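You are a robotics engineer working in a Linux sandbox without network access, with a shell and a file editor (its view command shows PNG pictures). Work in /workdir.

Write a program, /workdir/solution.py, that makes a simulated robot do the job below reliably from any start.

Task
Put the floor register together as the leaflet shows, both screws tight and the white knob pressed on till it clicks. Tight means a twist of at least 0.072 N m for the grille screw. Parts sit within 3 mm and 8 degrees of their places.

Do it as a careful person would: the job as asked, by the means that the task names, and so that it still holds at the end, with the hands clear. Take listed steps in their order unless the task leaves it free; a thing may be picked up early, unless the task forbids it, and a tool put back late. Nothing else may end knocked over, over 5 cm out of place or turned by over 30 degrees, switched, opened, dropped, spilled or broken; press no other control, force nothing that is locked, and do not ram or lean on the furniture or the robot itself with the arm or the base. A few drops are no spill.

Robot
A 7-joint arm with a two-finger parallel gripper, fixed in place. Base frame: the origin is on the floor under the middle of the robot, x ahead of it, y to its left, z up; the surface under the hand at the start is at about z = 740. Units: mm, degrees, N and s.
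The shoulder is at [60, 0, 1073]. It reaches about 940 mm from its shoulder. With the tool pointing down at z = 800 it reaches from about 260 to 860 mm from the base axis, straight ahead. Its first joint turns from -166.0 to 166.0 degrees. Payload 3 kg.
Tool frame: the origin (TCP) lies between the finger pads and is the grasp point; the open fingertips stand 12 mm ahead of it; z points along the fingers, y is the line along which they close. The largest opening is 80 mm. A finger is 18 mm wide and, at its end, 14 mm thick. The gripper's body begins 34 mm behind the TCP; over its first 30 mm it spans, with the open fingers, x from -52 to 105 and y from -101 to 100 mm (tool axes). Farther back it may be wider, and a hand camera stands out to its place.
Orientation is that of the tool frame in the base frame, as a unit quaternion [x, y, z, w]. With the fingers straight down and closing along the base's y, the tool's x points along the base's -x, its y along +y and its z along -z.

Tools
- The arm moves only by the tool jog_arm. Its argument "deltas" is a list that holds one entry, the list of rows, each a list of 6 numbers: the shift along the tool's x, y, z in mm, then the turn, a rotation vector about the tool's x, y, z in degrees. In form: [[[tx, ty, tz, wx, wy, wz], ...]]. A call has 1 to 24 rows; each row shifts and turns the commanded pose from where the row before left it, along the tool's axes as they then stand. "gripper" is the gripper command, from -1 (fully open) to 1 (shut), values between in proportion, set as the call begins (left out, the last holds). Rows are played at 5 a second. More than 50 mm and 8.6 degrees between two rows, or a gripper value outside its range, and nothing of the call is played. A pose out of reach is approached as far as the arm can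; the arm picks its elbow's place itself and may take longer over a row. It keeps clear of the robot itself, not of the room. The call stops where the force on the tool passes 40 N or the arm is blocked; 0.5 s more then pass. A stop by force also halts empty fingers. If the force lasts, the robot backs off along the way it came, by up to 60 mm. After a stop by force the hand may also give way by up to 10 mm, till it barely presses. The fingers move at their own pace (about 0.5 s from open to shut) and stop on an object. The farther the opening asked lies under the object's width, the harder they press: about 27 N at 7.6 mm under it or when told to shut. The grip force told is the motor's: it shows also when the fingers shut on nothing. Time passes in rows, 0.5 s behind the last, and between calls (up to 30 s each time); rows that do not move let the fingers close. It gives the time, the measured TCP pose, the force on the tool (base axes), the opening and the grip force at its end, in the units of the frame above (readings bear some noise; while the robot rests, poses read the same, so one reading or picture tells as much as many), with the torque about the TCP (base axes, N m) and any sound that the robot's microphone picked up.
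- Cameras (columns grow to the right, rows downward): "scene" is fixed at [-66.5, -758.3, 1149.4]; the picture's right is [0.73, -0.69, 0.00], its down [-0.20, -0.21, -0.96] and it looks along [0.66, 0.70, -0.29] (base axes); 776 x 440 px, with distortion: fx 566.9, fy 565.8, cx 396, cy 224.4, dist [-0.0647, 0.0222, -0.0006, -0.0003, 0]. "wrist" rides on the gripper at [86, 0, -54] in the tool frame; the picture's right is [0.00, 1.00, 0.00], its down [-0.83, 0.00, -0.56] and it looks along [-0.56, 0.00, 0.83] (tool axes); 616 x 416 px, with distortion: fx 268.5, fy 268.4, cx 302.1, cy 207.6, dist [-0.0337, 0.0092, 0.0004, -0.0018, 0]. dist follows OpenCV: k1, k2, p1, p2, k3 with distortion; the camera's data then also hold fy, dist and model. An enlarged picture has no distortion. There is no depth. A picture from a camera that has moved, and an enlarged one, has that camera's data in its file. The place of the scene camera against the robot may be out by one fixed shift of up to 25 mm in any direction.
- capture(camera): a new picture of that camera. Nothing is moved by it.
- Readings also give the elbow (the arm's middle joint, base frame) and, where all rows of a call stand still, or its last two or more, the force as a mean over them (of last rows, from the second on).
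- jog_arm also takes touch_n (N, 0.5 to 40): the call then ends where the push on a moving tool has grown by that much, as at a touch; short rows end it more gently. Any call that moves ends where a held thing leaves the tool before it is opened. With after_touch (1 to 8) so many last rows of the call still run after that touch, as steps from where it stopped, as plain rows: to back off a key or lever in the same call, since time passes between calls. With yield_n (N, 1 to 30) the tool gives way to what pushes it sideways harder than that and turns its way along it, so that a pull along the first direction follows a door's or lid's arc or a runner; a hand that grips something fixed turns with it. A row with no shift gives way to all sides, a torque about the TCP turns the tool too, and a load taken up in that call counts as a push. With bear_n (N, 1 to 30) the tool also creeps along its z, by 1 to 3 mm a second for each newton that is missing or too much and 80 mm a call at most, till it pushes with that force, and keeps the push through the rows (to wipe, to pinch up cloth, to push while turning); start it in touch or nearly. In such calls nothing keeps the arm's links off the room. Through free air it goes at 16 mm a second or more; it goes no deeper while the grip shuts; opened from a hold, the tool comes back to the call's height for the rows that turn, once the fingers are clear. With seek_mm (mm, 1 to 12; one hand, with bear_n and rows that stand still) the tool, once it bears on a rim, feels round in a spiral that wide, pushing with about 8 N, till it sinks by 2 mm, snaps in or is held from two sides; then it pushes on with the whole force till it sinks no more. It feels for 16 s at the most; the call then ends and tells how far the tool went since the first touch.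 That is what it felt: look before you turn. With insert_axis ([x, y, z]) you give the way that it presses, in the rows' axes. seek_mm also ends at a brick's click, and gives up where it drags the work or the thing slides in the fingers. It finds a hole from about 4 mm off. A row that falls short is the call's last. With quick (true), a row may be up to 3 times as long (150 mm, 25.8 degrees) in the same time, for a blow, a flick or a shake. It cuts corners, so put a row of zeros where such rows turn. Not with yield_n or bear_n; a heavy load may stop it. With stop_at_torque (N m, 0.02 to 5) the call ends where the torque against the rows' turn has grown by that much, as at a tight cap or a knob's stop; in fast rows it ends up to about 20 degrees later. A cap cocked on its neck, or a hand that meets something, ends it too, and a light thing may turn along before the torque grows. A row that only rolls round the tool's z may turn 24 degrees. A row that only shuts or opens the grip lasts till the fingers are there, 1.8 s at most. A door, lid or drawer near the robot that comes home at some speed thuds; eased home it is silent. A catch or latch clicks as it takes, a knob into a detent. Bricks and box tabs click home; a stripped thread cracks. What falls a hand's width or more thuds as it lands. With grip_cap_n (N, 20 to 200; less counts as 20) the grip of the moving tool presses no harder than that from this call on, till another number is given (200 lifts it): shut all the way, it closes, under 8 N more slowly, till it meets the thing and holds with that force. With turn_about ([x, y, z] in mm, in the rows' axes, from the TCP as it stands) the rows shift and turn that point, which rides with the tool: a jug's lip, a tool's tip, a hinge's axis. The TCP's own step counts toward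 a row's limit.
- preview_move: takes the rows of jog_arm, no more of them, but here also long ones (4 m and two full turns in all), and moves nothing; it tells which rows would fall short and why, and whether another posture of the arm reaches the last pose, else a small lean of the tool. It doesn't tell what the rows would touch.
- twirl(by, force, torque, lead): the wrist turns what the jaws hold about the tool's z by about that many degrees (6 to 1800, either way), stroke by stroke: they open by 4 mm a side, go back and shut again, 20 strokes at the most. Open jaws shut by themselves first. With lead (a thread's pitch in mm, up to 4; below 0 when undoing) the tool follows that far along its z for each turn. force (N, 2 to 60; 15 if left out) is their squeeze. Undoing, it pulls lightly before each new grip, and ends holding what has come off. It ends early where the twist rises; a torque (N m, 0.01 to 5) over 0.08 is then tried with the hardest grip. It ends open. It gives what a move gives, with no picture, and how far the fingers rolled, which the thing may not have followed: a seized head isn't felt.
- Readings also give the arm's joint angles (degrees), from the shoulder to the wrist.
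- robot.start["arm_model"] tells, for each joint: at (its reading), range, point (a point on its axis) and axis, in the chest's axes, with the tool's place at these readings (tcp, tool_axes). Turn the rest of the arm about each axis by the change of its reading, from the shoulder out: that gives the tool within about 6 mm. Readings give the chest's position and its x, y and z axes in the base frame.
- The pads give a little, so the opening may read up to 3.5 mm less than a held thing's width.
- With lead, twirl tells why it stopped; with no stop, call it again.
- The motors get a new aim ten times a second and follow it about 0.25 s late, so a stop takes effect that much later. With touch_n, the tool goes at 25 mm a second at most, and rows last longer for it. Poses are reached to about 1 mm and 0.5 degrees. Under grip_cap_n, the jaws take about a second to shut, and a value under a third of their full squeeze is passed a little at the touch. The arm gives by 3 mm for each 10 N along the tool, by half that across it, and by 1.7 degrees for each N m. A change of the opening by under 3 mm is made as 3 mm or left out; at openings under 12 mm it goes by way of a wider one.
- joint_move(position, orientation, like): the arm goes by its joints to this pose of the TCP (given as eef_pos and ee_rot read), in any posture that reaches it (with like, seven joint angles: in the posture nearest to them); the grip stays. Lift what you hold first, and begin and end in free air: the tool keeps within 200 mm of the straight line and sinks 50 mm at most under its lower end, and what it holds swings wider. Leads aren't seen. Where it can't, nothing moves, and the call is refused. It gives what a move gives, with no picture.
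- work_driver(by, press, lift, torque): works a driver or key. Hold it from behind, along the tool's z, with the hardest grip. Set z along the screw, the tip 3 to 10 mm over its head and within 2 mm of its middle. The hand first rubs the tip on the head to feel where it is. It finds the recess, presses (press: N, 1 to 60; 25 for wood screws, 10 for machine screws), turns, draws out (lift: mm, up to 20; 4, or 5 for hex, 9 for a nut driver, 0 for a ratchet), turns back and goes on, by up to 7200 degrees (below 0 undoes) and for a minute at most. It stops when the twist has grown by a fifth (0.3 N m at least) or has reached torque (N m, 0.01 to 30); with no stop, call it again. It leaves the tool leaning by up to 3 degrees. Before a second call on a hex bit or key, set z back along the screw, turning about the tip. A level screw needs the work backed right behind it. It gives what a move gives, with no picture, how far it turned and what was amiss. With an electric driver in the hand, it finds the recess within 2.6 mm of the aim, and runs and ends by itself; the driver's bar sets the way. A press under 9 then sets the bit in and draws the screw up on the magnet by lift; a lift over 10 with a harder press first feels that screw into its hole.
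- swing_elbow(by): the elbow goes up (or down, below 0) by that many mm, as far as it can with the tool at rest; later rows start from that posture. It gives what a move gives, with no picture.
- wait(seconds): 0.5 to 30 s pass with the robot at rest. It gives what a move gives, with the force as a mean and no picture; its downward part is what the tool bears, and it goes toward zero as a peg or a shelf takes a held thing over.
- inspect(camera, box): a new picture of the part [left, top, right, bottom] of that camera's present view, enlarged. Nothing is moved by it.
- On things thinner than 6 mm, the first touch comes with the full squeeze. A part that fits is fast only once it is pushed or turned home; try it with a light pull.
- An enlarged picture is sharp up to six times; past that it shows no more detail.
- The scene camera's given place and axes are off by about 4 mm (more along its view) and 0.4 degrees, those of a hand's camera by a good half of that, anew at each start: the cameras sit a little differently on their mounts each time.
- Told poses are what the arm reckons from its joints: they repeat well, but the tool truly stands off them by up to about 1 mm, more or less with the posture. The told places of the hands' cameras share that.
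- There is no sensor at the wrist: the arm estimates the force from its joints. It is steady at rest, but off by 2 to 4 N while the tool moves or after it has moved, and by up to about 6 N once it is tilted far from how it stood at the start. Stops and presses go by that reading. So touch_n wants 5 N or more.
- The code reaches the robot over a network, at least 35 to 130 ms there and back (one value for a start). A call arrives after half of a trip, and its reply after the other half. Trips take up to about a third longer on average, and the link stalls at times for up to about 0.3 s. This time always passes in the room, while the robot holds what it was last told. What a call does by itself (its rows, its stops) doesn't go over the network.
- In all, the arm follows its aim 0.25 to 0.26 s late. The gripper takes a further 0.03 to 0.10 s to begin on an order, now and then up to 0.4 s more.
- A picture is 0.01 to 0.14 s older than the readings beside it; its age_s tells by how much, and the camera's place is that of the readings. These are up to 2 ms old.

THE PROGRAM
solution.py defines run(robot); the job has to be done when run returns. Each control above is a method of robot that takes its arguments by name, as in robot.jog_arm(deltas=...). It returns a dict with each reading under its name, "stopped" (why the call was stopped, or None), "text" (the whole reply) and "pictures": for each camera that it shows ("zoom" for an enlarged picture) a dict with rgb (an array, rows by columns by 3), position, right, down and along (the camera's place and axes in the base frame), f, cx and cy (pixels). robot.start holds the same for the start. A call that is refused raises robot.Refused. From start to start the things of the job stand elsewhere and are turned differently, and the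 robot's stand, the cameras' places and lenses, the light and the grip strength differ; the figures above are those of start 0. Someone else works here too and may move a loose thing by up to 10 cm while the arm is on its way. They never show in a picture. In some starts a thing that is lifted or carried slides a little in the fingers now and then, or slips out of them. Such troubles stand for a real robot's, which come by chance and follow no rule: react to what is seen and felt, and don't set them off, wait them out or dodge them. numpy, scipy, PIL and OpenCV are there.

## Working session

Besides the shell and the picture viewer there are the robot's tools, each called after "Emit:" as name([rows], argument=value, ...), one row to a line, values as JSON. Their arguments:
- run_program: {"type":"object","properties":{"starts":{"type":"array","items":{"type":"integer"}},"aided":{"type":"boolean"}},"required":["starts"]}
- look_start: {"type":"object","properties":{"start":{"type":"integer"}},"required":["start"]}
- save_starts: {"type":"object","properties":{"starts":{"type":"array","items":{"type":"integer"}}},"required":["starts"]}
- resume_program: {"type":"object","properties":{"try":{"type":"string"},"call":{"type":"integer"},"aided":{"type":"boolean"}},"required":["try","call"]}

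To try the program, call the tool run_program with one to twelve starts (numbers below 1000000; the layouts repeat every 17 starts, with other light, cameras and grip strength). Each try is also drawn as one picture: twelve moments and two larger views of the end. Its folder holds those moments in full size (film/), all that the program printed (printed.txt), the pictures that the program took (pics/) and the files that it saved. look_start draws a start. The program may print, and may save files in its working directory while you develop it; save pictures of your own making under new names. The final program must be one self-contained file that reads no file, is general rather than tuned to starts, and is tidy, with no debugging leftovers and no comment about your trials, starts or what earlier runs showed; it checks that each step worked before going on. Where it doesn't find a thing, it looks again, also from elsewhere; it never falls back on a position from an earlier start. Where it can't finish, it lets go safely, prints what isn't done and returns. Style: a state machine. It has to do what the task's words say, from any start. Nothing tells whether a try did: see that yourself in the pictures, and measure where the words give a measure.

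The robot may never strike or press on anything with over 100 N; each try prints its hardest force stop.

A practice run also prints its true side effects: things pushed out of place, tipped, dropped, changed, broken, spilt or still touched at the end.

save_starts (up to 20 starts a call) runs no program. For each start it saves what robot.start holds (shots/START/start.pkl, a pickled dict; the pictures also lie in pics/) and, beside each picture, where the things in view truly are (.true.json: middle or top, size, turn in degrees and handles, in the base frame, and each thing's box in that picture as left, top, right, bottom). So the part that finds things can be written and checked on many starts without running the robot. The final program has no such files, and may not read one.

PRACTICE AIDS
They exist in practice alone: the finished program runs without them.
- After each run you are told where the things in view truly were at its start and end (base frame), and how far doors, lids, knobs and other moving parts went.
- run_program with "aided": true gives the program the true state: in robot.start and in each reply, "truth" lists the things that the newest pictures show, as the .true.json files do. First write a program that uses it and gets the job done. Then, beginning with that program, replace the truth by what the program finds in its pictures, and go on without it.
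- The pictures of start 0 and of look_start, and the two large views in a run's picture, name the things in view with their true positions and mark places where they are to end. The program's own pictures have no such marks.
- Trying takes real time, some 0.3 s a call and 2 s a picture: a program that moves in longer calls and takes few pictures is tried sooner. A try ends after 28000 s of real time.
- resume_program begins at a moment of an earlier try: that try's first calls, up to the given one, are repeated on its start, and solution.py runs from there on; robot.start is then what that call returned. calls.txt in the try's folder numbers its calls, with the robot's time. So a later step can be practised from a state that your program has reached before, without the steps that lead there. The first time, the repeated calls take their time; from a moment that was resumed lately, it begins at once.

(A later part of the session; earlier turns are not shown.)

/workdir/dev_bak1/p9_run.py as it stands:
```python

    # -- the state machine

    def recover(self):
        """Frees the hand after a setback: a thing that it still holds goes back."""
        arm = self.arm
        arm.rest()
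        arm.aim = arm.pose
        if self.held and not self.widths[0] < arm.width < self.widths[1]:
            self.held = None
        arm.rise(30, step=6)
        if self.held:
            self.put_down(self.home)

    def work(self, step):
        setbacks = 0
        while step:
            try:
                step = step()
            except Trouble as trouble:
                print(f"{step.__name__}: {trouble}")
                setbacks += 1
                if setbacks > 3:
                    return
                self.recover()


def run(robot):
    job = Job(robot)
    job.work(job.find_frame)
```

```bash
cd /workdir && cat dev/p4_job.py
```

```text
# ---------------------------------------------------------------- finding and handling things

class Sought(NamedTuple):
    """How a kind of thing is sought: by which mark at which level, and how it lies from there."""
    shape: Shape
    mark: Shape
    level: float
    yaws: range
    apart: tuple
    least: float
    lies: tuple = ((0, 0, 0, 0, 0, 0),)


SOUGHT = {
    "grille": Sought(GRILLE, GRILLE, 11, range(0, 180, 2), (250, 100), 0.35),
    "tie bar": Sought(BAR, BAR, 22, range(0, 180, 2), (250, 30), 0.25, ((0, 0, 5, 0, 0, 0),)),
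    "driver": Sought(DRIVER_CAPS, DRIVER, 16, range(0, 360, 3), (40, 40), 0.12, ((0, 0, 16.2, 0, 1.8, 0),)),
    "louver": Sought(LOUVER, ROD, 3, range(0, 180, 3), (15, 90), 0.2,
                     ((17.1, 0, 0, 0, 0, 0), (-17.1, 0, 0, 0, 0, 180))),
    "knob": Sought(KNOB, KNOB, 17, range(1), (30, 30), 0.2),
    "block": Sought(BLOCK, BLOCK, 15, range(0, 180, 6), (70, 40), 0.18),
}
FLAT = (8, 8, 0, 0, 0, 8)
TIP_REACH = 12.5


class Hands:
    """Looking, moving, picking up and putting down; the job's steps build on these."""

    def __init__(self, robot):
        self.robot = robot
        self.arm = Arm(robot)
        self.camera = Camera(robot, self.arm)
        self.bench = None
        self.calibrated = False
        self.held = None
        self.home, self.widths = None, None

    # -- moving

    def load(self):
        """Points over the held thing, in the tool's axes."""
        if self.held is None:
            return ()
        return apply(self.held.pose, np.concatenate([skin(b, 10) for b in BULK[self.held.kind]]))

    def travel(self, goal, width=None):
        """Up, across and down to the goal, at the lowest level with room to spare."""
        arm, load = self.arm, self.load()
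        start, opening = arm.aim, max(arm.width, width or 0)
        if self.bench.room(goal, opening, load=load) < -1:
            raise Trouble("no room for the hand")
        best, most = None, -np.inf
        for level in (0, 110, 150, 200, 270, 350, 430):
            ends = [raised(pose, max(0, TABLE + level - pose[2, 3])) for pose in (start, goal)]
            rooms = [self.bench.room(pose, opening, load=load)
                     for pose in ends[:1] + way(*ends, 40, 15)]
            spare = min(rooms) - (20 if level else min(20, rooms[0] - 1, rooms[-1] - 1))
            if min(rooms) > 3 and spare > most:
                best, most = ends, spare
            if most >= 0:
                break
        if best is None:
            raise Trouble("no free way for the hand")
        options = {} if width is None else {"gripper": 1 - width / 40}
        arm.go(*best, goal, step=40 if self.held is None else 28, **options)

    def cheapest(self, offers, but=(), least_room=1.5, spare=0.0):
        """Of (cost, pose, opening, ...) offers, the best for cost, free room and easy reach."""
        best, least = None, np.inf
        for offer in sorted(offers, key=lambda offer: offer[0]):
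            strain = self.arm.strain(offer[1])
            cost = offer[0] + 6 * strain ** 2
            if strain < 1.15 and cost < least:
                room = self.bench.room(offer[1], offer[2], but, spare=spare)
                cost += 0.06 * max(0, 12 - room) ** 2
                if room >= least_room and cost < least:
                    best, least = (cost,) + offer[1:], cost
        return best

    def free_spots(self):
        spots = [self.bench.at(x, y) for x in range(-440, 441, 55) for y in range(-200, 101, 50)]
        return [spot for spot in spots
                if min(thing.distance(spot[None]) for thing in self.bench.things) > 50]

    # -- looking

    def face(self, target, distance, yaw=None, elevation=80, width=None):
        """Takes the camera to look at the target from about that side."""
        yaw = heading(target) if yaw is None else yaw
        offers = [(abs(aside) / 20 + lower / 8 + (farther - 1) * 8,
                   self.camera.vantage(target, distance * farther, yaw + aside, elevation - lower),
                   max(self.arm.width, width or 0))
                  for aside in (0, 20, -20, 45, -45, 90, -90, 180)
                  for lower in (0, 10, 20) for farther in (1, 1.3, 1.7)]
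        best = self.cheapest([offer for offer in offers if self.arm.strain(offer[1]) < 0.8],
                             least_room=20)
        if best is None:
            raise Trouble("no place to look from")
        self.travel(best[1], width)

    def snap(self, target, span):
        """An enlarged picture that reaches span to either side of the target."""
        lens = self.arm.pose @ self.camera.mount
        return self.camera.take(target + box(span, 0.6 * span, 0) @ lens[:3, :3].T)

    def view(self, target, distance, yaw=None, elevation=80, span=None, width=None):
        self.face(target, distance, yaw, elevation, width)
        return self.camera.take() if span is None else self.snap(target, span)

    def close_up(self, shape, pose, margin):
        """A picture of a shape from where the hand stands."""
        around = box(*[(low - margin, high + margin) for low, high
                       in zip(shape.corners.min(0), shape.corners.max(0))])
        return self.camera.take(apply(pose, around))

    def lookouts(self, again):
        """Takes the camera over each part of the table in turn, the nearest first."""
        spots = [(-300, -120), (-420, 120), (0, 0), (400, 120), (300, -120)] if again else [
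            (-370, -30), (0, 20), (370, -30)]
        while spots:
            spot = min(spots, key=lambda s: np.linalg.norm(self.bench.at(*s) - self.arm.pose[:3, 3]))
            spots.remove(spot)
            self.face(self.bench.at(*spot), 400 if again else 440,
                      yaw_of(self.bench.pose) + (110 if again else 90), 85, width=4)
            yield spot

    def survey(self, again=False):
        """Pictures of the whole table, and in them the loose things that are not known yet."""
        bench = self.bench
        pictures = [self.camera.take() for _ in self.lookouts(again)]
        self.find_leaflet(pictures)
        for kind, count in self.wanted().items():
            if len(bench.all(kind)) < count:
                self.find(kind, count, pictures)

    def wanted(self):
        raise NotImplementedError

    def find_leaflet(self, pictures):
        bench = self.bench
        known = bench.all("leaflet")
        spots = apply(bench.pose, list(itertools.product(range(-320, 321, 8), range(70, 300, 8), [0])))
        guesses = []
        for yaw in yaw_of(bench.pose) + np.arange(-30, 31, 3):
            contrast = outline_contrast(LEAFLET, pictures, spots, turn_z(yaw))
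            guesses.append((contrast.max(), make_pose(spots[contrast.argmax()], turn_z(yaw))))
        guesses.sort(key=lambda guess: -guess[0])
        best = best_fit(fit_shape(LEAFLET, pictures, pose, FLAT, 8, slack=1.5) for _, pose in guesses[:3])
        if best.score > 0.35:
            bench.forget(*known)
            bench.add("leaflet", best.pose)
        elif not known:
            raise Trouble("the leaflet is not in sight")

    def find(self, kind, count, pictures):
        sought, bench = SOUGHT[kind], self.bench
        hiders = bench.hiders([t for t in bench.things if t.kind in ("stand", "screw")], 1)
        plan = Plan(pictures, nudged(bench.pose, [-10, 10, sought.level, 0, 0, 0]), (565, 285), 2,
                    hiders)
        matches = plan.search(sought.mark, sought.yaws, 7, sought.apart, count + 3, sought.least)
        fits = [fit_shape(sought.shape, pictures, nudged(pose, lie), FLAT, 8, hiders, 1.2)
                for pose, _ in matches for lie in sought.lies]
        for fit in sorted(fits, key=lambda fit: -fit.score):
            body = apply(fit.pose, skin(BULK[kind][0], 8))
            fresh = all(thing.distance(body) > 0 for thing in bench.all(kind))
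            if fresh and fit.score > 0.45 and len(bench.all(kind)) < count:
                bench.add(kind, fit.pose)

    def need(self, kind):
        """The known things of a kind; looks for them, twice if need be, where there is none."""
        for again in (False, True):
            if not self.bench.all(kind):
                self.survey(again)
        if not self.bench.all(kind):
            raise Trouble(f"no {kind} in sight")
        return self.bench.all(kind)

    def refit(self, thing, shape, pictures, spread=FLAT, reach=8, least=0.55):
        """Corrects a thing's pose from nearer pictures; forgets it if it is no longer there."""
        hiders = self.bench.hiders([thing] + self.bench.all("stand") + self.bench.all("louver"))
        fit = fit_shape(shape, pictures, thing.pose, spread, reach, hiders)
        if fit.score < least:
            self.bench.forget(thing)
            raise Trouble(f"the {thing.kind} is not where it was")
        thing.pose = fit.pose

    def check_hold(self, shape, picture, spread, reach=6, least=0.5, about=0.0):
        """Measures how the held thing sits in the fingers; spread holds at x = about."""
        hand, pivot = self.arm.pose, make_pose([about, 0, 0])
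        shape = Shape(*[(tone, corners - [about, 0, 0]) for tone, corners in shape.solids])
        guess = hand @ self.held.pose @ pivot
        fit = best_fit(fit_shape(shape, [picture], raised(guess, -sag), spread, near)
                       for sag, near in ((0, 1.5), (2.5, 1.5), (5, 1.5), (0, reach)))
        if fit.score < least:
            raise Trouble(f"the {self.held.kind} does not sit in the fingers as it should")
        self.held.pose = inverse(hand) @ fit.pose @ inverse(pivot)

    # -- picking up and putting down

    def take_hold(self, thing, grasp, widths):
        """From above the grasp: down, shut, and check that the opening lies within widths."""
        arm = self.arm
        above = arm.aim[2, 3] - grasp[2, 3]
        arm.go(raised(grasp, above), step=15)
        if arm.feel(-(above - 3) * UP, 10, step=5):
            arm.rise(30)
            self.bench.forget(thing)
            raise Trouble(f"something is in the way of the {thing.kind}")
        arm.settle(grasp, (1.0, 0.8, 0.8), 2, touch_n=12)
        self.shut_on(thing, widths)

    def shut_on(self, thing, widths):
        arm = self.arm
        opening = arm.width
        self.bench.forget(thing)
        if not widths[0] < arm.grip(0) < widths[1]:
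            arm.grip(opening)
            arm.rise(60)
            raise Trouble(f"the fingers missed the {thing.kind}")
        self.held = Thing(thing.kind, inverse(arm.pose) @ thing.pose)
        self.home, self.widths = thing.pose, widths

    def centre_hold(self):
        """The jaws have squared and centred the held thing's flat sides."""
        rot = self.held.pose[:3, :3]
        self.held.pose = make_pose(self.held.pose[:3, 3] * [1, 0, 1],
                                   turn_onto(rot[:, 1], [0, np.sign(rot[1, 1]), 0]) @ rot)

    def hand_for(self, pose):
        """The hand's pose that brings the held thing to this pose."""
        return pose @ inverse(self.held.pose)

    def tip(self):
        """Where the working end of the held screw, driver or knob is."""
        return apply(self.arm.pose @ self.held.pose, [TIPS[self.held.kind], 0, 0])

    def tip_is_at(self, point, direction):
        """A touch has shown that, along this direction, the tip is level with the point."""
        shift = direction * ((point - self.tip()) @ direction)
        self.held.pose = shifted(self.held.pose, shift @ self.arm.pose[:3, :3])

    def upright(self, tip, yaw):
        """The hand that holds the screw or driver plumb, with its tip at that point."""
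        hold = self.held.pose
        rot = turn_onto(hand_down(yaw) @ hold[:3, 0], -UP) @ hand_down(yaw)
        return make_pose(tip - rot @ apply(hold, [TIPS[self.held.kind], 0, 0]), rot)

    def slant(self):
        """By how much the held screw or driver points off the fingers' line, toward the camera."""
        return math.degrees(math.atan2(self.held.pose[0, 0], self.held.pose[2, 0]))

    def propped(self, tip, yaw, lean, tilt):
        """The hand, so tilted, with the held thing's tip at a point and its shaft leaning so."""
        pivot = tip - TIPS[self.held.kind] * hand_down(yaw, lean)[:, 2]
        return make_pose(pivot - hand_down(yaw, tilt) @ self.held.place, hand_down(yaw, tilt))

    def swivelled(self, slant):
        """The held thing has been swung in the fingers to this slant."""
        self.held.pose = make_pose(self.held.place,
                                   turn([0, slant - self.slant(), 0]) @ self.held.pose[:3, :3])

    def put_down(self, pose):
        """Lowers the held thing to about this pose until it rests there, and lets go."""
        kind = self.held.kind
        self.travel(raised(self.hand_for(pose), 25))
        self.arm.go(raised(self.arm.aim, -13), step=8)
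        self.arm.feel(-20 * UP, 6)
        thing = self.bench.add(kind, self.arm.pose @ self.held.pose)
        self.let_go(self.arm.width + 12, 50)
        return thing

    def let_go(self, width, height):
        self.arm.grip(width)
        self.held = None
        self.arm.rise(min(height, 15), step=5)
        self.arm.rise(height - min(height, 15), step=25)
```

```bash
cd /workdir && cat dev/p5_steps.py dev/p9_run.py
```

```text
# ---------------------------------------------------------------- the job

SLOTS = [-126.0 + 42 * k for k in range(7)]
HOLES = [-163.0, 163.0]
LEDGE, BAR_LEVEL, GRILLE_LEVEL, PLATE, KNOB_LEVEL, STEM_TOP = 12.0, 19.0, 50.0, 61.0, 63.0, 72.0
HEAD_HEIGHT, KNOB_HEIGHT = 4.0, 18.0
HOLE_TO_END = 14.4
THREAD_PITCH, RUN_IN = 0.8, 2250.0
TIGHT = 0.15
MOST_SLANT = 4.0
MOST_VISITS = 7


class Job(Hands):
    """A state machine: each step does one thing, checks it and names the next step."""

    def __init__(self, robot):
        super().__init__(robot)
        self.frame = None
        self.empty_slots = list(SLOTS)
        self.empty_holes = list(HOLES)
        self.loose_heads = {}
        self.grille = None
        self.slot = None
        self.driver_home = None
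        self.done = set()
        self.chance = np.random.default_rng(0)

    def wanted(self):
        counts = {"grille": 1, "tie bar": 1, "driver": 1, "louver": len(self.empty_slots),
                  "knob": 1, "block": 1}
        return {kind: 0 if kind in self.done else count for kind, count in counts.items()}

    def in_frame(self, x, z):
        return nudged(self.frame, [x, 0, z, 0, 0, 0])

    # -- the frame

    def find_frame(self):
        arm, camera = self.arm, self.camera
        arm.go(raised(arm.aim, max(0, 400 - arm.height)), gripper=-1.0)
        for azimuth in (0, 40, -40, 80, -80):
            area = flat_pose(*(turn_z(azimuth) @ [500, 0, 0])[:2], azimuth)
            arm.go(camera.vantage(area[:3, 3], 560, azimuth, 85))
            picture = camera.take()
            plan = Plan([picture], raised(area, 50), (380, 600), 3)
            for pose, _ in plan.search(FRAME_WALLS, range(0, 180, 3), 14, 80, 3, 0.2):
                fit = fit_shape(FRAME, [picture], pose, FLAT, 12, slack=2)
                if fit.score > 0.55 and self.measure_frame(fit.pose, picture):
                    return self.look_round
        raise Trouble("the frame is not in sight")

    def measure_frame(self, pose, overview):
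        arm, camera = self.arm, self.camera
        if pose[:2, 1] @ pose[:2, 3] < 0:
            pose = nudged(pose, [0, 0, 0, 0, 0, 180])
        wood = overview.project(apply(pose, skin(box(450, (-250, 100), 0), 15)))
        camera.tint = [float(np.median(sample(hue, wood[overview.shows(wood)])))
                       for hue in overview.hues()]
        above = camera.vantage(apply(pose, [0, 0, RIM_HEIGHT]), 300, yaw_of(pose) + 90, 88)
        for x, y in ((0, 0), (-380, -150), (380, -150), (-300, -250), (300, -250)):
            if not self.calibrated:
                arm.go(shifted(above, pose[:3, :3] @ [x, y, 0]))
                self.calibrated = camera.calibrate()
        arm.go(above)
        picture = self.close_up(FRAME, pose, 12)
        fit = fit_shape(FRAME, [picture], pose, (8, 8, 3, 0, 0, 8), 10, slack=0.8)
        if fit.score < 0.7:
            return False
        pose = raised(fit.pose, TABLE - fit.pose[2, 3])
        self.bench = Bench(pose)
        self.frame = max((pose, nudged(pose, [0, 0, 0, 0, 0, 180])),
                         key=lambda frame: self.post_glint(picture, frame))
        self.bench.add("frame", self.frame)
        return True

    @staticmethod
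    def post_glint(picture, frame):
        """How bright the posts' tops are, were the frame to face this way."""
        tops = [[x - 17 + side + across, y, 27.5] for x in SLOTS for side in (-6.8, 6.8)
                for y in (-48.5, 48.5) for across in (-0.7, 0, 0.7)]
        return -sample(picture.tone("dark"), picture.project(apply(frame, tops))).mean()

    def look_round(self):
        self.survey()
        if any(len(self.bench.all(kind)) < count for kind, count in self.wanted().items()
               if kind != "block"):
            self.survey(again=True)
        for bar in self.bench.all("tie bar"):
            self.bench.add("stand", raised(bar.pose, TABLE - bar.place[2]))
        return self.take_louver

    # -- louvers

    def plan_louver(self, louver):
        """(cost, grasp, opening): a grip across the fork that also reaches an empty slot."""
        offers = []
        for side, tilt in itertools.product((0, 180), (0, -10, 8)):
            seated = make_pose([0, 0, 18], hand_down(side, tilt))
            strain = min(self.arm.strain(self.in_frame(x, LEDGE) @ seated) for x in self.empty_slots)
            for height, roll in ((18, 0), (23, 0), (23, 4), (23, -4), (23, 9), (23, -9)):
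                hold = make_pose([0, 0, height], hand_down(side, tilt, roll))
                cost = abs(tilt) / 4 + abs(roll) / 2 + (height - 18) / 2 + 6 * strain ** 2
                if strain < 1.15:
                    offers.append((cost, louver.pose @ hold, 32))
        return self.cheapest(offers, [louver])

    def take_louver(self):
        plans = [(self.plan_louver(louver), louver) for louver in self.need("louver")]
        plans = [(plan, louver) for plan, louver in plans if plan]
        if not plans:
            self.bench.forget(*self.bench.all("louver"))
            raise Trouble("no louver can be gripped")
        (_, grasp, _), louver = max(plans, key=lambda pair: self.arm.strain(
            self.in_frame(0, LEDGE) @ inverse(pair[1].pose) @ pair[0][1]) - 0.02 * pair[0][0])
        hold = inverse(louver.pose) @ grasp
        self.travel(raised(grasp, 65), width=32)
        self.refit(louver, LOUVER, [self.close_up(LOUVER, louver.pose, 12)])
        self.take_hold(louver, louver.pose @ hold, (9, 14))
        self.centre_hold()
        self.arm.rise(25)
        return self.seat_louver

    def refit_frame(self, picture, hiders):
        """The frame as this posture of the arm sees it; only its sides are seen well."""
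        fit = fit_shape(FRAME, [picture], self.frame, (0, 2, 2, 0.0, 0.3, 0.2), 3, hiders, 0.6)
        return nudged(self.frame, offset(self.frame, fit.pose) * [0, 1, 0, 0, 0, 1] * (fit.score > 0.5))

    def seat_louver(self):
        arm = self.arm
        slot = min(self.empty_slots, key=lambda x: arm.strain(self.hand_for(self.in_frame(x, LEDGE))))
        self.travel(self.hand_for(self.in_frame(slot, RIM_HEIGHT + 25)))
        for _ in range(4):
            arm.go(self.hand_for(self.in_frame(slot, RIM_HEIGHT + 7)), step=10)
            picture = self.camera.take(apply(self.in_frame(slot, RIM_HEIGHT), box(40, 66, (0, 15))))
            self.check_hold(LOUVER, picture, (3, 0.5, 3, 0.3, 10, 0.5))
            frame = self.refit_frame(picture, LOUVER.placed(arm.pose @ self.held.pose))
            seat = nudged(frame, [slot, 0, LEDGE, 0, 0, 0])
            arm.settle(self.hand_for(raised(seat, RIM_HEIGHT - LEDGE + 3)), (1.5, 0.4, 1.5))
            if not arm.feel(-(RIM_HEIGHT - LEDGE - 3) * UP, 10, step=3):
                arm.feel(-9 * UP)
            if (arm.pose @ self.held.pose)[2, 3] < seat[2, 3] + 1.8:
                break
        else:
            raise Trouble("the louver does not go down into its notches")
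        self.let_go(26, 60)
        self.slot = slot
        return self.check_louver

    def louver_seated(self, slot, picture):
        seat = self.in_frame(slot, LEDGE)
        fit = fit_shape(LOUVER, [picture], seat, (4, 1, 0, 0, 0, 4), 5)
        miss = offset(seat, fit.pose)
        return fit.score > 0.35 and abs(miss[0]) < 3.5 and abs(miss[5]) < 3

    def check_louver(self):
        seat = self.in_frame(self.slot, LEDGE)
        if not (self.louver_seated(self.slot, self.close_up(LOUVER, seat, 10))
                or self.louver_seated(self.slot, self.view(seat[:3, 3], 200, None, 88, 80, 60))):
            raise Trouble("the louver does not lie in its notches")
        self.empty_slots.remove(self.slot)
        return self.take_louver if self.empty_slots else self.take_bar

    # -- tie bar

    def take_bar(self):
        arm, bench = self.arm, self.bench
        bar = self.need("tie bar")[0]
        facing = heading(bar.place)
        side = facing + wrap(yaw_of(bar.pose) + 90 - facing, 180)
        pictures = [self.view(apply(bar.pose, BAR.middle), 250, side, 55, span=160)]
        self.refit(bar, BAR, pictures, (8, 8, 0, 0, 0, 8))
        offers = []
        for end in (0, 180):
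            for tilt in (0, -10):
                hold = make_pose([0, 0, 37], hand_down(end, tilt))
                strain = min(arm.strain(self.bar_seat(way) @ hold) for way in (0, 180))
                offers.append((abs(tilt) / 4 + 6 * strain ** 2, bar.pose @ hold, 26, hold))
        plan = self.cheapest(offers, [bar])
        if plan is None:
            raise Trouble("the tie bar cannot be gripped")
        _, grasp, _, hold = plan
        self.travel(raised(grasp, 60), width=26)
        pictures.append(self.camera.take(apply(bar.pose, box(100, 25, (0, 54)))))
        self.refit(bar, BAR, pictures, (3, 3, 1.5, 3, 0.5, 2), 4)
        bench.forget(*bench.all("stand"))
        bench.add("stand", raised(bar.pose, TABLE - bar.place[2]))
        self.take_hold(bar, bar.pose @ hold, (1.5, 6))
        self.centre_hold()
        arm.rise(25, step=4)
        return self.seat_bar

    def bar_seat(self, way, frame=None):
        return nudged(self.frame if frame is None else frame, [0, 0, BAR_LEVEL, 0, 0, way])

    def seat_bar(self):
        arm = self.arm
        way = min((0, 180), key=lambda way: arm.strain(self.hand_for(self.bar_seat(way))))
        self.travel(self.hand_for(raised(self.bar_seat(way), 60)))
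        for along in (0, 1.5, -1.5, 3, -3):
            arm.go(self.hand_for(raised(self.bar_seat(way), 22)), step=8)
            picture = self.camera.take()
            self.check_hold(BAR, picture, (0, 0.5, 0, 0.3, 0, 1))
            frame = self.refit_frame(picture, [])
            seat = nudged(self.bar_seat(way, frame), [along, 0, 0, 0, 0, 0])
            arm.settle(self.hand_for(raised(seat, 17)), (0.6, 0.5, 1.5))
            arm.feel(-20 * UP, 10)
            if (arm.pose @ self.held.pose)[2, 3] < seat[2, 3] + 1.8:
                break
        else:
            raise Trouble("the tie bar does not go down onto the pins")
        self.let_go(24, 60)
        return self.check_bar

    def check_bar(self):
        seat = self.bar_seat(0)
        for aside, elevation in ((90, 50), (110, 60)):
            picture = self.view(apply(seat, BAR.middle), 230, yaw_of(self.bench.pose) + aside, elevation, 160)
            fit = fit_shape(BAR_BACK, [picture], seat, (4, 0.8, 4, 0, 2, 0.5), 5)
            miss = offset(seat, fit.pose)
            if fit.score > 0.4 and abs(miss[0]) < 3 and abs(miss[2]) < 3.5 and abs(miss[4]) < 1.6:
                self.bench.add("tie bar", fit.pose)
                self.done.add("tie bar")
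                return self.clear_screws
        raise Trouble("the tie bar does not sit on the pins")

    # -- the state machine

    def progress(self):
        return len(self.empty_slots), len(self.done), len(self.empty_holes), len(self.loose_heads)

    def undone(self):
        left = [f"{len(self.empty_slots)} louvers"] * bool(self.empty_slots)
        left += [f"the {kind}" for kind in ("tie bar", "grille", "knob") if kind not in self.done]
        left += [f"{len(self.empty_holes)} screws to put in"] * bool(self.empty_holes)
        return left + [f"{len(self.loose_heads)} screws to tighten"] * bool(self.loose_heads)

    def put_back(self):
        if self.held.kind == "driver":
            self.return_driver()
        else:
            self.put_down(self.screw_bed() if self.held.kind == "screw" else self.home)

    def recover(self, put_back):
        """Frees the hand after a setback, and notes whether it still holds its thing."""
        arm = self.arm
        for _ in range(3):
            try:
                arm.rest()
                arm.aim = arm.pose
                if self.held and not self.widths[0] < arm.width < self.widths[1]:
                    self.held = None
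                if arm.height < 250:
                    arm.rise(25, step=6)
                if self.held and put_back:
                    self.put_back()
                return
            except (Trouble, self.robot.Refused) as trouble:
                print(f"recover: {trouble}")

    def work(self, step):
        """Runs the steps. One that meets trouble is tried again, then begun anew empty-handed."""
        visits, anew = collections.Counter(), step
        while step:
            stage = step.__name__, self.progress()
            visits[stage] += 1
            if visits[stage] > MOST_VISITS:
                self.recover(put_back=True)
                return
            if not self.held:
                anew = step
            try:
                step = step()
            except (Trouble, self.robot.Refused) as trouble:
                print(f"{step.__name__}: {trouble}")
                self.recover(put_back=step == anew or visits[stage] % 2 == 0)
                if not self.held:
                    step = anew


def run(robot):
    job = Job(robot)
    job.work(job.find_frame)
    if job.undone():
        print("Not done:", ", ".join(job.undone()))
```

```bash
cd /workdir && cat dev/p6_screws.py dev/p7_driver.py
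```

```text
    # -- loose screws

    def locate_screw(self, place):
        """Looks at a brass speck from two sides; gives its pose if it is a screw."""
        pictures, rays = [], []
        for side, elevation in ((-35, 82), (45, 55)):
            picture = self.view(place, 165, heading(place) + side, elevation, span=34, width=40)
            pixel = picture.speck("brass", place, 25, (40, 260))
            if pixel is None:
                return None
            pictures.append(picture)
            rays.append((picture.eye, picture.ray(pixel)))
            place = picture.on_level(pixel, place[2])
        middle = meeting(rays, place)
        for picture, (eye, ray) in zip(pictures, rays):
            picture.pose = shifted(picture.pose, middle - eye - ((middle - eye) @ ray) * ray)
        guesses = [nudged(make_pose(middle, turn_z(yaw) @ turn([0, pitch, 0])), [-6.5, 0, 0, 0, 0, 0])
                   for pitch in range(-81, 90, 18) for yaw in range(0, 360, 15)]
        guesses.sort(key=lambda pose: -sum(
            sample(p.tone("brass"), p.project(apply(pose, SCREW.corners * 0.9))).mean() for p in pictures))
        best = best_fit(fit_shape(SCREW, pictures, guess, (3, 3, 3, 0, 25, 25), 3, slack=0.5)
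                        for guess in guesses[:4])
        return best.pose if best.score > 0.5 else None

    def find_screws(self, count):
        bench = self.bench
        for again in (False, True):
            for x, y in self.lookouts(again) if len(bench.all("screw")) < count else ():
                tiles = [self.snap(bench.at(x, y + along), 230) for along in (-140, 70)]
                hiders = [solid for thing in bench.things for solid in thing.solids(3)[:2]
                          if thing.kind in ("frame", "leaflet", "driver", "louver", "screw", "head")]
                plan = Plan(tiles, nudged(bench.pose, [x, -20, 6, 0, 0, 0]), (215, 250), 1, hiders)
                for pose, _ in plan.search(SCREW, range(0, 360, 30), 5, (25, 25), 3, 0.3):
                    screw = self.locate_screw(apply(pose, [6.5, 0, 6]))
                    if screw is not None and all(
                            thing.distance(screw[None, :3, 3]) > 2 for thing in bench.all("screw")):
                        bench.add("screw", screw)
                    if len(bench.all("screw")) >= count:
                        return

    def screw_grip(self, point, yaw, tilt, aside):
        """The hand with its fingertips down on the surface under the point, beside it."""
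        rot = hand_down(yaw, tilt)
        hand = make_pose(point - rot @ [aside, 0, 8.5], rot)
        return raised(hand, self.bench.level_under(point) - apply(hand, fingertips(0)[0])[:, 2].min())

    def pinch(self, screw, grip, widths, aside=0.0):
        """From above the grip: down till the fingertips touch, aside as far as is free, and shut."""
        arm = self.arm
        arm.go(raised(grip, arm.aim[2, 3] - grip[2, 3]), step=15)
        touched = arm.feel((grip[2, 3] + 14 - arm.aim[2, 3]) * UP, 10, step=5)
        if not touched:
            arm.settle(raised(grip, 14), (0.6, 0.6, 0.8), 3)
            arm.feel(-16.5 * UP, 6)
        if arm.pose[2, 3] > grip[2, 3] + 2.5:
            arm.rise(40)
            self.bench.forget(screw)
            raise Trouble("something is in the way of the screw")
        if aside:
            arm.rise(1.5)
            arm.feel(aside * unit(grip[:3, 0] * [1, 1, 0]), 5, step=1)
            arm.feel(-2.5 * UP, 5, step=1)
        self.shut_on(screw, widths)

    def plan_shift(self, screw):
        """(cost, grip, opening, aside): any grip on a screw, best across its head."""
        axis, offers = screw.pose[:3, 0], []
        for yaw in np.r_[heading(axis) + np.arange(0, 360, 15), yaw_of(self.frame) + np.arange(0, 360, 90)]:
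            along = abs(hand_down(yaw)[:, 1] @ axis)
            point = screw.place + 8 * min(1, 1.5 * along) * axis
            awkward = 8 * along if along < 0.3 else 3 if along > 0.97 else 6
            for tilt, aside in itertools.product((0, 12, -12, 24, -24), (0, 5, -5, 9, -9)):
                cost = (awkward + abs(tilt) / (2 if tilt * aside < 0 else 8) + abs(aside) / 3
                        + self.chance.uniform(0, 1.5))
                offers.append((cost, self.screw_grip(point, yaw, tilt, aside), 18 + 12 * along, aside))
        return self.cheapest(offers, [screw], 1.5, spare=6)

    def shift_screw(self, screw, plan):
        """Lays a screw where it can be taken for its hole."""
        _, grip, width, aside = plan
        self.travel(raised(grip, 45), width)
        self.pinch(screw, grip, (3.5, 22), aside)
        if self.arm.width < 12:
            self.centre_hold()
        self.arm.rise(20, step=5)
        self.put_down(self.screw_bed()).pose[2, 3] = TABLE + 4.2

    def screw_bed(self):
        """A pose for the held screw, lying free on the table with room for the leaning hand."""
        hold, offers = self.held.pose, []
        tilt = min((0, -20, 15, -40), key=lambda t: abs((hand_down(0, t) @ hold[:3, 0])[2] + 0.15) + abs(t) / 150)
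        points = np.r_[apply(hold, SCREW.corners), fingertips(0)[0]]
        for spot in self.free_spots():
            for yaw in heading(spot) + np.arange(-90, 181, 45):
                rot = hand_down(yaw, tilt)
                hand = make_pose(spot - rot @ hold[:3, 3], rot)
                hand = raised(hand, TABLE - apply(hand, points)[:, 2].min())
                cost = np.linalg.norm(spot - self.arm.pose[:3, 3]) / 60 + 6 * self.arm.strain(hand)
                offers.append((cost, self.leaning_grip(hand @ hold, -30), 18, hand @ hold))
        plan = self.cheapest(offers, least_room=10, spare=12)
        if plan is None:
            raise Trouble("no free place for the screw")
        return plan[3]

    def leaning_grip(self, screw_pose, tilt):
        """A grip on a lying screw's head that lets its shank stand out beyond the fingertips."""
        return self.screw_grip(screw_pose[:3, 3], yaw_of(screw_pose) + 180, tilt, tilt / 12)

    def clear_screws(self):
        """Moves aside any screw that would ride on the grille or be roofed over by it."""
        self.find_screws(len(self.empty_holes))
        grille, frame = self.need("grille")[0], self.bench.all("frame")[0]
        for screw in self.bench.all("screw"):
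            riding = grille.distance(screw.place[None]) < 12 and screw.place[2] > TABLE + 9
            plan = (riding or frame.distance(screw.place[None]) < 45) and self.plan_shift(screw)
            if plan:
                self.shift_screw(screw, plan)
                return self.clear_screws
        return self.take_grille

    # -- grille

    def take_grille(self):
        arm, bench = self.arm, self.bench
        grille = self.need("grille")[0]
        side = heading(grille.place) + wrap(yaw_of(grille.pose) + 90 - heading(grille.place), 180)
        picture = self.view(apply(grille.pose, GRILLE.middle), 260, side, 85, span=195, width=60)
        self.refit(grille, GRILLE_RIM, [picture], (8, 8, 1.5, 0, 0, 8))
        offers = []
        for end in (0, 180):
            for roll in (0, 3, -3, 6, -6, 9, -9, 13, -13):
                hold = make_pose([0, 0, 16], hand_down(end, 0, roll))
                strain = min(arm.strain(self.grille_seat(way) @ hold) for way in (0, 180))
                offers.append((abs(roll) / 2 + 6 * strain ** 2, grille.pose @ hold, 34, hold))
        plan = self.cheapest(offers, [grille])
        if plan is None:
            raise Trouble("the grille cannot be gripped")
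        _, grasp, width, hold = plan
        self.travel(raised(grasp, 60), width)
        self.refit(grille, GRILLE, [self.camera.take()], (2, 2, 1, 0, 0, 0.5), 4, 0.4)
        self.take_hold(grille, grille.pose @ hold, (18, 25))
        self.centre_hold()
        arm.rise(30, step=3)
        return self.seat_grille

    def grille_seat(self, way):
        return nudged(self.frame, [0, 0, GRILLE_LEVEL, 0, 0, way])

    def seat_grille(self):
        arm = self.arm
        seat = min(map(self.grille_seat, (0, 180)), key=lambda seat: arm.strain(self.hand_for(seat)))
        self.travel(self.hand_for(raised(seat, 45)))
        for x, y in ((0, 0), (0, 1), (0, -1), (1.5, 0), (-1.5, 0)):
            arm.go(self.hand_for(raised(seat, 28)), step=8)
            self.check_hold(GRILLE, self.camera.take(), (3, 0.7, 3, 4, 4, 1), 8, 0.4)
            arm.settle(self.hand_for(nudged(seat, [x, y, 10, 0, 0, 0])), (0.6, 0.5, 1.5))
            arm.feel(-14 * UP, 10)
            if (arm.pose @ self.held.pose)[2, 3] < seat[2, 3] + 1.8:
                break
        else:
            raise Trouble("the grille does not go down into the frame")
        self.let_go(34, 60)
        return self.check_grille

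    def check_grille(self):
        seat = self.grille_seat(0)
        for elevation in (88, 70):
            picture = self.view(apply(seat, GRILLE.middle), 300, yaw_of(self.bench.pose) + 90, elevation, 195, 60)
            fit = fit_shape(GRILLE_RIM, [picture], seat, (3, 3, 1, 0, 0, 2), 5, slack=0.8)
            miss = offset(seat, fit.pose)
            if fit.score > 0.5 and np.abs(miss).max() < 3:
                self.grille = nudged(seat, miss * [1, 1, 0, 0, 0, 1])
                self.bench.add("grille", self.grille)
                self.done.add("grille")
                return self.take_screw
        raise Trouble("the grille does not sit on the frame")

    # -- screws into their holes

    def hole(self, x, height=0.0):
        return apply(self.grille, [x, 0, PLATE - GRILLE_LEVEL + height])

    def take_screw(self):
        arm, bench = self.arm, self.bench
        self.find_screws(1)
        if not bench.all("screw"):
            raise Trouble("no screw in sight")
        screw = bench.all("screw")[0]
        bench.forget(screw)
        pose = self.locate_screw(apply(screw.pose, [6.5, 0, 0]))
        if pose is None:
            raise Trouble("the screw is not where it was")
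        screw = bench.add("screw", pose)
        plan = None
        if pose[2, 3] < TABLE + 8 and abs(pose[2, 0] + 0.15) < 0.25:
            screw.pose = nudged(flat_pose(*pose[:2, 3], yaw_of(pose)), SCREW_LIE)
            plan = self.cheapest([(0.1 * (35 + tilt), self.leaning_grip(screw.pose, tilt), 18, tilt)
                                  for tilt in (-35, -28, -20)], [screw], 3, spare=6)
        if plan is None or arm.strain(plan[1]) > 0.85:
            plan = self.plan_shift(screw)
            if plan is None:
                bench.forget(screw)
                raise Trouble("a screw lies where the fingers cannot reach it")
            self.shift_screw(screw, plan)
            return self.take_screw
        _, grip, width, tilt = plan
        self.travel(raised(grip, 35), width=26)
        self.refit(screw, SCREW, [self.snap(screw.place, 26)], (4, 4, 0, 0, 0, 10), 4, 0.45)
        screw.pose = nudged(flat_pose(*screw.place[:2], yaw_of(screw.pose)), SCREW_LIE)
        arm.grip(width)
        self.pinch(screw, self.leaning_grip(screw.pose, tilt), (6, 10))
        self.centre_hold()
        arm.rise(20, step=5)
        return self.insert_screw

    def nearest(self, holes):
        return min(holes, key=lambda x: np.linalg.norm(self.hole(x) - self.arm.pose[:3, 3]))

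    def find_hole(self, x, picture):
        fit = best_fit(fit_shape(HOLE, [picture], make_pose(self.hole(x + along)), (3, 3, 0, 0, 0, 0), 3)
                       for along in (0, 2.5, -2.5))
        if fit.score < 0.6:
            raise Trouble("the screw's hole is not in sight")
        return fit.pose[:3, 3]

    def swing_screw(self, x, outward):
        """Brushes the shank against the grille's end until the screw hangs plumb."""
        arm, yaw = self.arm, heading(outward)
        rot = hand_down(yaw)
        start, low, end = (make_pose(self.hole(x, height) + away * outward - rot @ self.held.place, rot)
                           for away, height in ((36, 4.6), (20, 4.6), (HOLE_TO_END - 1.3, 14)))
        self.travel(raised(start, 22))
        arm.settle(start, (1, 1, 0.6), touch_n=12)
        arm.go(low, end, step=2, touch_n=18)
        self.swivelled(0)
        self.tip_is_at(self.find_hole(x, self.snap(self.hole(x), 18)) + HOLE_TO_END * outward, outward)
        arm.go(shifted(arm.aim, 2 * outward), shifted(arm.aim, 2 * outward + 14 * UP), step=4)

    def insert_screw(self):
        arm, x = self.arm, self.nearest(self.empty_holes)
        outward = np.sign(x) * self.grille[:3, 0]
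        self.swing_screw(x, outward)
        yaw, mouth, spread = heading(outward), self.hole(x), (2.5, 0.7, 0.3, 0, 8, 2)
        for miss in (0, 0, 1, -1, 2, -2):
            arm.go(self.upright(mouth + 9 * UP, yaw), step=5)
            picture = self.snap(mouth + 8 * UP, 26)
            self.check_hold(SCREW, picture, spread, 4, 0.78, TIPS["screw"])
            mouth = self.find_hole(x, picture)
            arm.settle(self.upright(mouth + 2.5 * UP + miss * outward, yaw), (0.4, 0.4, 1))
            touched = arm.feel(-17 * UP, 5, step=1)
            depth = mouth[2] - self.tip()[2]
            log("depth", depth, self.tip() - mouth)
            if not touched:
                raise Trouble("the screw does not reach its thread")
            if depth > 9:
                break
            if depth < 2.5:
                self.tip_is_at(mouth, UP)
                spread = (0.3, 0.7, 2.5, 0, 8, 2)
        else:
            raise Trouble("the screw does not go into its hole")
        self.let_go(18, 30)
        self.empty_holes.remove(x)
        self.loose_heads[x] = mouth
        return self.run_in_screw

    def measure_head(self, x):
        """Notes the top of the head of the screw in this hole; tells whether there is one."""
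        mouth = np.r_[self.loose_heads[x][:2], TABLE + PLATE]
        for aside in (0, 60):
            picture = self.view(mouth + 6 * UP, 130, heading(mouth) + aside, 45, span=26, width=30)
            fit = best_fit(fit_shape(HEAD, [picture], make_pose(mouth + height * UP, turn([0, 90, 0])),
                                     (3, 0.5, 0.5, 0, 0, 0), 3) for height in (2, 4.5, 7))
            if fit.score > 0.76:
                self.loose_heads[x] = fit.pose[:3, 3] + 2 * UP
                return True
        return False

    def run_in_screw(self):
        """Turns the screw in with the fingers until its head is about down."""
        arm, x = self.arm, self.nearest(self.loose_heads)
        mouth = self.loose_heads[x]
        hand = make_pose(mouth + TIP_REACH * UP, hand_down(heading(mouth) + 45))
        self.travel(raised(hand, 30), width=24)
        arm.settle(raised(hand, 14), (0.5, 0.5, 1))
        arm.feel(-16 * UP, 6)
        if arm.pose[2, 3] < hand[2, 3] + 2.5:
            arm.rise(1)
            left = RUN_IN
            while left > 150:
                before = arm.reply["time_s"]
                arm.do("twirl", by=min(left, 1800), force=15)
                left -= arm.reply["fingers rolled"]
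                if arm.reply["time_s"] < before + 50 or arm.reply["fingers rolled"] < 300:
                    break
        arm.rise(30)
        arm.unwind()
        if self.measure_head(x):
            self.bench.add("head", make_pose(mouth))
        else:
            self.empty_holes.append(x)
            del self.loose_heads[x]
        return self.take_screw if self.empty_holes else self.take_driver
    # -- tightening

    def take_driver(self):
        driver = self.need("driver")[0]
        picture = self.view(apply(driver.pose, DRIVER.middle), 230, span=125, width=50)
        self.refit(driver, DRIVER_CAPS, [picture])
        plan = self.cheapest([(0.3 * (40 + tilt), make_pose(apply(driver.pose, [4, 0, 0]), hand_down(
            yaw_of(driver.pose) + 180, tilt)), 50) for tilt in (-40, -32, -24, -12)], [driver])
        if plan is None:
            raise Trouble("the driver cannot be gripped")
        if self.driver_home is None:
            self.driver_home = driver.pose
        self.travel(raised(plan[1], 60), width=50)
        self.take_hold(driver, plan[1], (28, 36))
        self.centre_hold()
        self.arm.rise(30, step=5)
        return self.align_driver if self.loose_heads else self.return_driver

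    def driver_tip(self):
        return apply(self.held.pose, [TIPS["driver"], 0, 0])

    def over(self, point, yaw):
        """The upright hand with the driver's tip at the point."""
        return make_pose(point - hand_down(yaw) @ self.driver_tip(), hand_down(yaw))

    def touch_table(self, hand):
        self.travel(raised(hand, 25))
        if not self.arm.feel(-40 * UP, 5):
            raise Trouble("the driver does not meet the table")

    def align_driver(self):
        """Props the tip on the table and turns the hand until the driver lines up with it."""
        arm = self.arm
        offers = []
        for spot in self.free_spots():
            for aside in (45, 60, 90, 120, -60, -90):
                yaw = heading(spot) + aside
                cost = (np.linalg.norm(spot - arm.pose[:3, 3]) / 150 + abs(aside - 70) / 90
                        + 6 * arm.strain(self.over(spot, yaw)) + self.chance.uniform(0, 0.5))
                offers.append((cost, self.propped(spot, yaw, 20, 20 + self.slant()), 34, spot, yaw))
        plan = self.cheapest(offers, least_room=20)
        if plan is None:
            raise Trouble("no free place to prop the driver")
        spot, yaw = plan[3:]
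        for _ in range(4):
            slant = self.slant()
            if abs(slant) > MOST_SLANT:
                lean = math.copysign(20, slant)
                self.touch_table(self.propped(spot, yaw, lean, lean + slant))
                arm.go(make_pose(arm.aim[:3, 3], hand_down(yaw, lean * 0.93)), turn_step=3)
                self.swivelled(0)
                arm.rise(25, step=5)
            self.touch_table(self.over(spot, yaw))
            self.tip_is_at(spot, UP)
            arm.rise(45)
            self.measure_bit()
            if abs(self.slant()) <= MOST_SLANT:
                return self.tighten_screw
        raise Trouble("the driver does not line up with the fingers")

    def measure_bit(self):
        """Finds the driver's tip against the table; the handle stays between the pads."""
        hand, length = self.arm.pose, self.driver_tip()[2]
        picture = self.snap(apply(hand, [0, 0, length]), 52)
        fit = best_fit(fit_shape(BIT, [picture], hand @ make_pose([x, 0, length], turn([0, -90, 0])),
                                 (0, 1.5, 1, 0, 0, 0), 1.5, slack=0.3) for x in np.arange(-27, 28, 1.5))
        if fit.score < 0.5:
            raise Trouble("the driver's tip is not in sight")
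        tip = apply(inverse(hand), fit.pose[:3, 3])
        self.held.pose = make_pose(tip - TIPS["driver"] * unit(tip), turn([0, -90, 0]) @ turn_onto(
            [1, 0, 0], turn([0, 90, 0]) @ tip))
        log("bit", tip, self.driver_tip(), self.slant())

    def tighten_screw(self):
        arm, x = self.arm, self.nearest(self.loose_heads)
        top = self.loose_heads[x]
        plan = self.cheapest([(abs(aside - 70) / 30, self.over(top, heading(top) + aside), 34,
                               heading(top) + aside) for aside in range(-30, 151, 20)], least_room=10)
        if plan is None:
            raise Trouble("no room for the driver at the screw")
        yaw = plan[3]
        self.travel(self.over(top + 28 * UP, yaw))
        fit = fit_shape(HEAD, [self.snap(top, 22)], make_pose(top - 2 * UP, turn([0, 90, 0])),
                        (0, 3, 3, 0, 0, 0), 4, DRIVER.placed(arm.pose @ self.held.pose))
        if fit.score < 0.7:
            print("tighten_screw: the screw's head is not in sight")
            self.empty_holes.append(x)
            del self.loose_heads[x]
        elif self.drive(x, fit.pose[:3, 3] + 2 * UP, yaw):
            del self.loose_heads[x]
        return self.align_driver if self.loose_heads else self.return_driver

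    def drive(self, x, top, yaw):
        """Works the driver on the head whose top is there; tells whether the screw is tight."""
        arm = self.arm
        arm.settle(self.over(top + 11 * UP, yaw), (0.6, 0.5, 1.5), touch_n=10)
        arm.feel(-16 * UP, 5)
        log("touch over top", self.tip() - top)
        tight = False
        if abs(self.tip()[2] - top[2] + 1.5) < 3.5:
            arm.settle(self.over(top + 6 * UP, yaw), (0.6, 0.5, 1.5))
            arm.do("work_driver", by=1440, press=10, lift=4, torque=TIGHT)
            log("tip height", self.tip() - self.hole(x))
            seated = self.hole(x, HEAD_HEIGHT)[2]
            tight = "twist" in str(arm.reply["stopped"]) and self.tip()[2] < seated + 1
            sunk = arm.reply.get("turned", 0) / 360 * THREAD_PITCH
            self.loose_heads[x][2] = max(top[2] - sunk, seated)
        arm.rise(25, step=5)
        arm.unwind()
        return tight

    def return_driver(self):
        """Props the tip where it lay, and swings the handle down onto the table."""
        arm, home = self.arm, self.driver_home
        tip, yaw = apply(home, [TIPS["driver"], 0, 0]), yaw_of(home) + 180
        tip[2] = TABLE
        slant = self.slant()
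        self.touch_table(self.propped(tip, yaw, -40 - slant, -40))
        arm.go(*[self.propped(tip, yaw, lean, -40)
                 for lean in np.linspace(-40 - slant, -80, 12)], touch_n=25)
        self.swivelled(40)
        arm.feel(-20 * UP, 12)
        self.let_go(50, 60)
        self.bench.add("driver", home)
        return self.take_screw if self.empty_holes else self.take_knob

    # -- knob

    def take_knob(self):
        arm = self.arm
        knob = self.need("knob")[0]
        plan = self.cheapest([(abs(aside - 20) / 60, make_pose(knob.place + 16 * UP, hand_down(
            heading(knob.place) + aside)), 36) for aside in range(-90, 181, 15)], [knob])
        if plan is None:
            raise Trouble("the knob cannot be gripped")
        self.travel(raised(plan[1], 65), width=36)
        self.refit(knob, KNOB, [self.close_up(KNOB, knob.pose, 14)], (8, 8, 0, 0, 0, 0), least=0.45)
        self.take_hold(knob, make_pose(knob.place + 16 * UP, plan[1][:3, :3]), (16, 22))
        self.held.pose = make_pose(self.held.pose[:3, 3] * [1, 0, 1], np.diag([-1.0, 1.0, -1.0]))
        arm.rise(25)
        return self.set_knob_on

    def set_knob_on(self):
        arm, stem, spread = self.arm, self.bar_seat(0), (2, 0.5, 2, 0, 1, 0)
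        yaw = min((yaw_of(stem) + aside for aside in (0, 180)),
                  key=lambda yaw: arm.strain(make_pose(stem[:3, 3], hand_down(yaw))))
        self.travel(self.hand_for(flat_pose(*stem[:2, 3], yaw, TABLE + 100)))
        for miss in (0, 0, 1.5, -1.5, 3, -3):
            arm.go(self.hand_for(flat_pose(*stem[:2, 3], yaw, TABLE + 92)), step=6)
            picture = self.snap(apply(stem, [0, 0, 68]), 36)
            self.check_hold(KNOB, picture, spread, 4, 0.5)
            fit = fit_shape(STEM, [picture], self.bar_seat(0), (1.5, 1, 0, 0, 0, 0), 4)
            if fit.score > 0.4:
                stem = fit.pose
            place = apply(stem, [miss, 0, STEM_TOP - BAR_LEVEL])
            arm.settle(self.hand_for(flat_pose(*place[:2], yaw, place[2] + 5)), (0.5, 0.5, 1))
            arm.feel(-15 * UP, 8, step=1)
            log("knob", self.tip() - place)
            if self.tip()[2] < place[2] - 4:
                break
            self.tip_is_at(place, UP)
            spread = (2.5, 0.5, 0.3, 0, 1, 0)
        else:
            raise Trouble("the knob does not go onto the stem")
        self.let_go(36, 30)
        self.bench.add("knob", flat_pose(*place[:2], yaw, TABLE + KNOB_LEVEL + 4))
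        return self.press_knob

    def press_knob(self):
        """Presses the knob home with the shut fingertips, harder each time, until it clicks."""
        arm, knob = self.arm, self.bench.all("knob")[0]
        home = make_pose([*knob.place[:2], TABLE + KNOB_LEVEL + KNOB_HEIGHT + TIP_REACH],
                         hand_down(yaw_of(knob.pose)))
        self.travel(raised(home, 25), width=0)
        for force, step in ((28, 1.2), (38, 1.2), (40, 3)):
            arm.settle(raised(home, 9), (0.7, 0.7, 1.5))
            arm.feel(-26 * UP, force, step)
            arm.go(raised(home, 12), step=5)
            if any("snap" in sound for sound in arm.sounds):
                self.done.add("knob")
                arm.rise(30)
                return self.finish
        raise Trouble("the knob does not click")

    def finish(self):
        self.view(self.in_frame(0, PLATE)[:3, 3], 300, yaw_of(self.bench.pose) + 90, 60, 195, 60)
        return None
```

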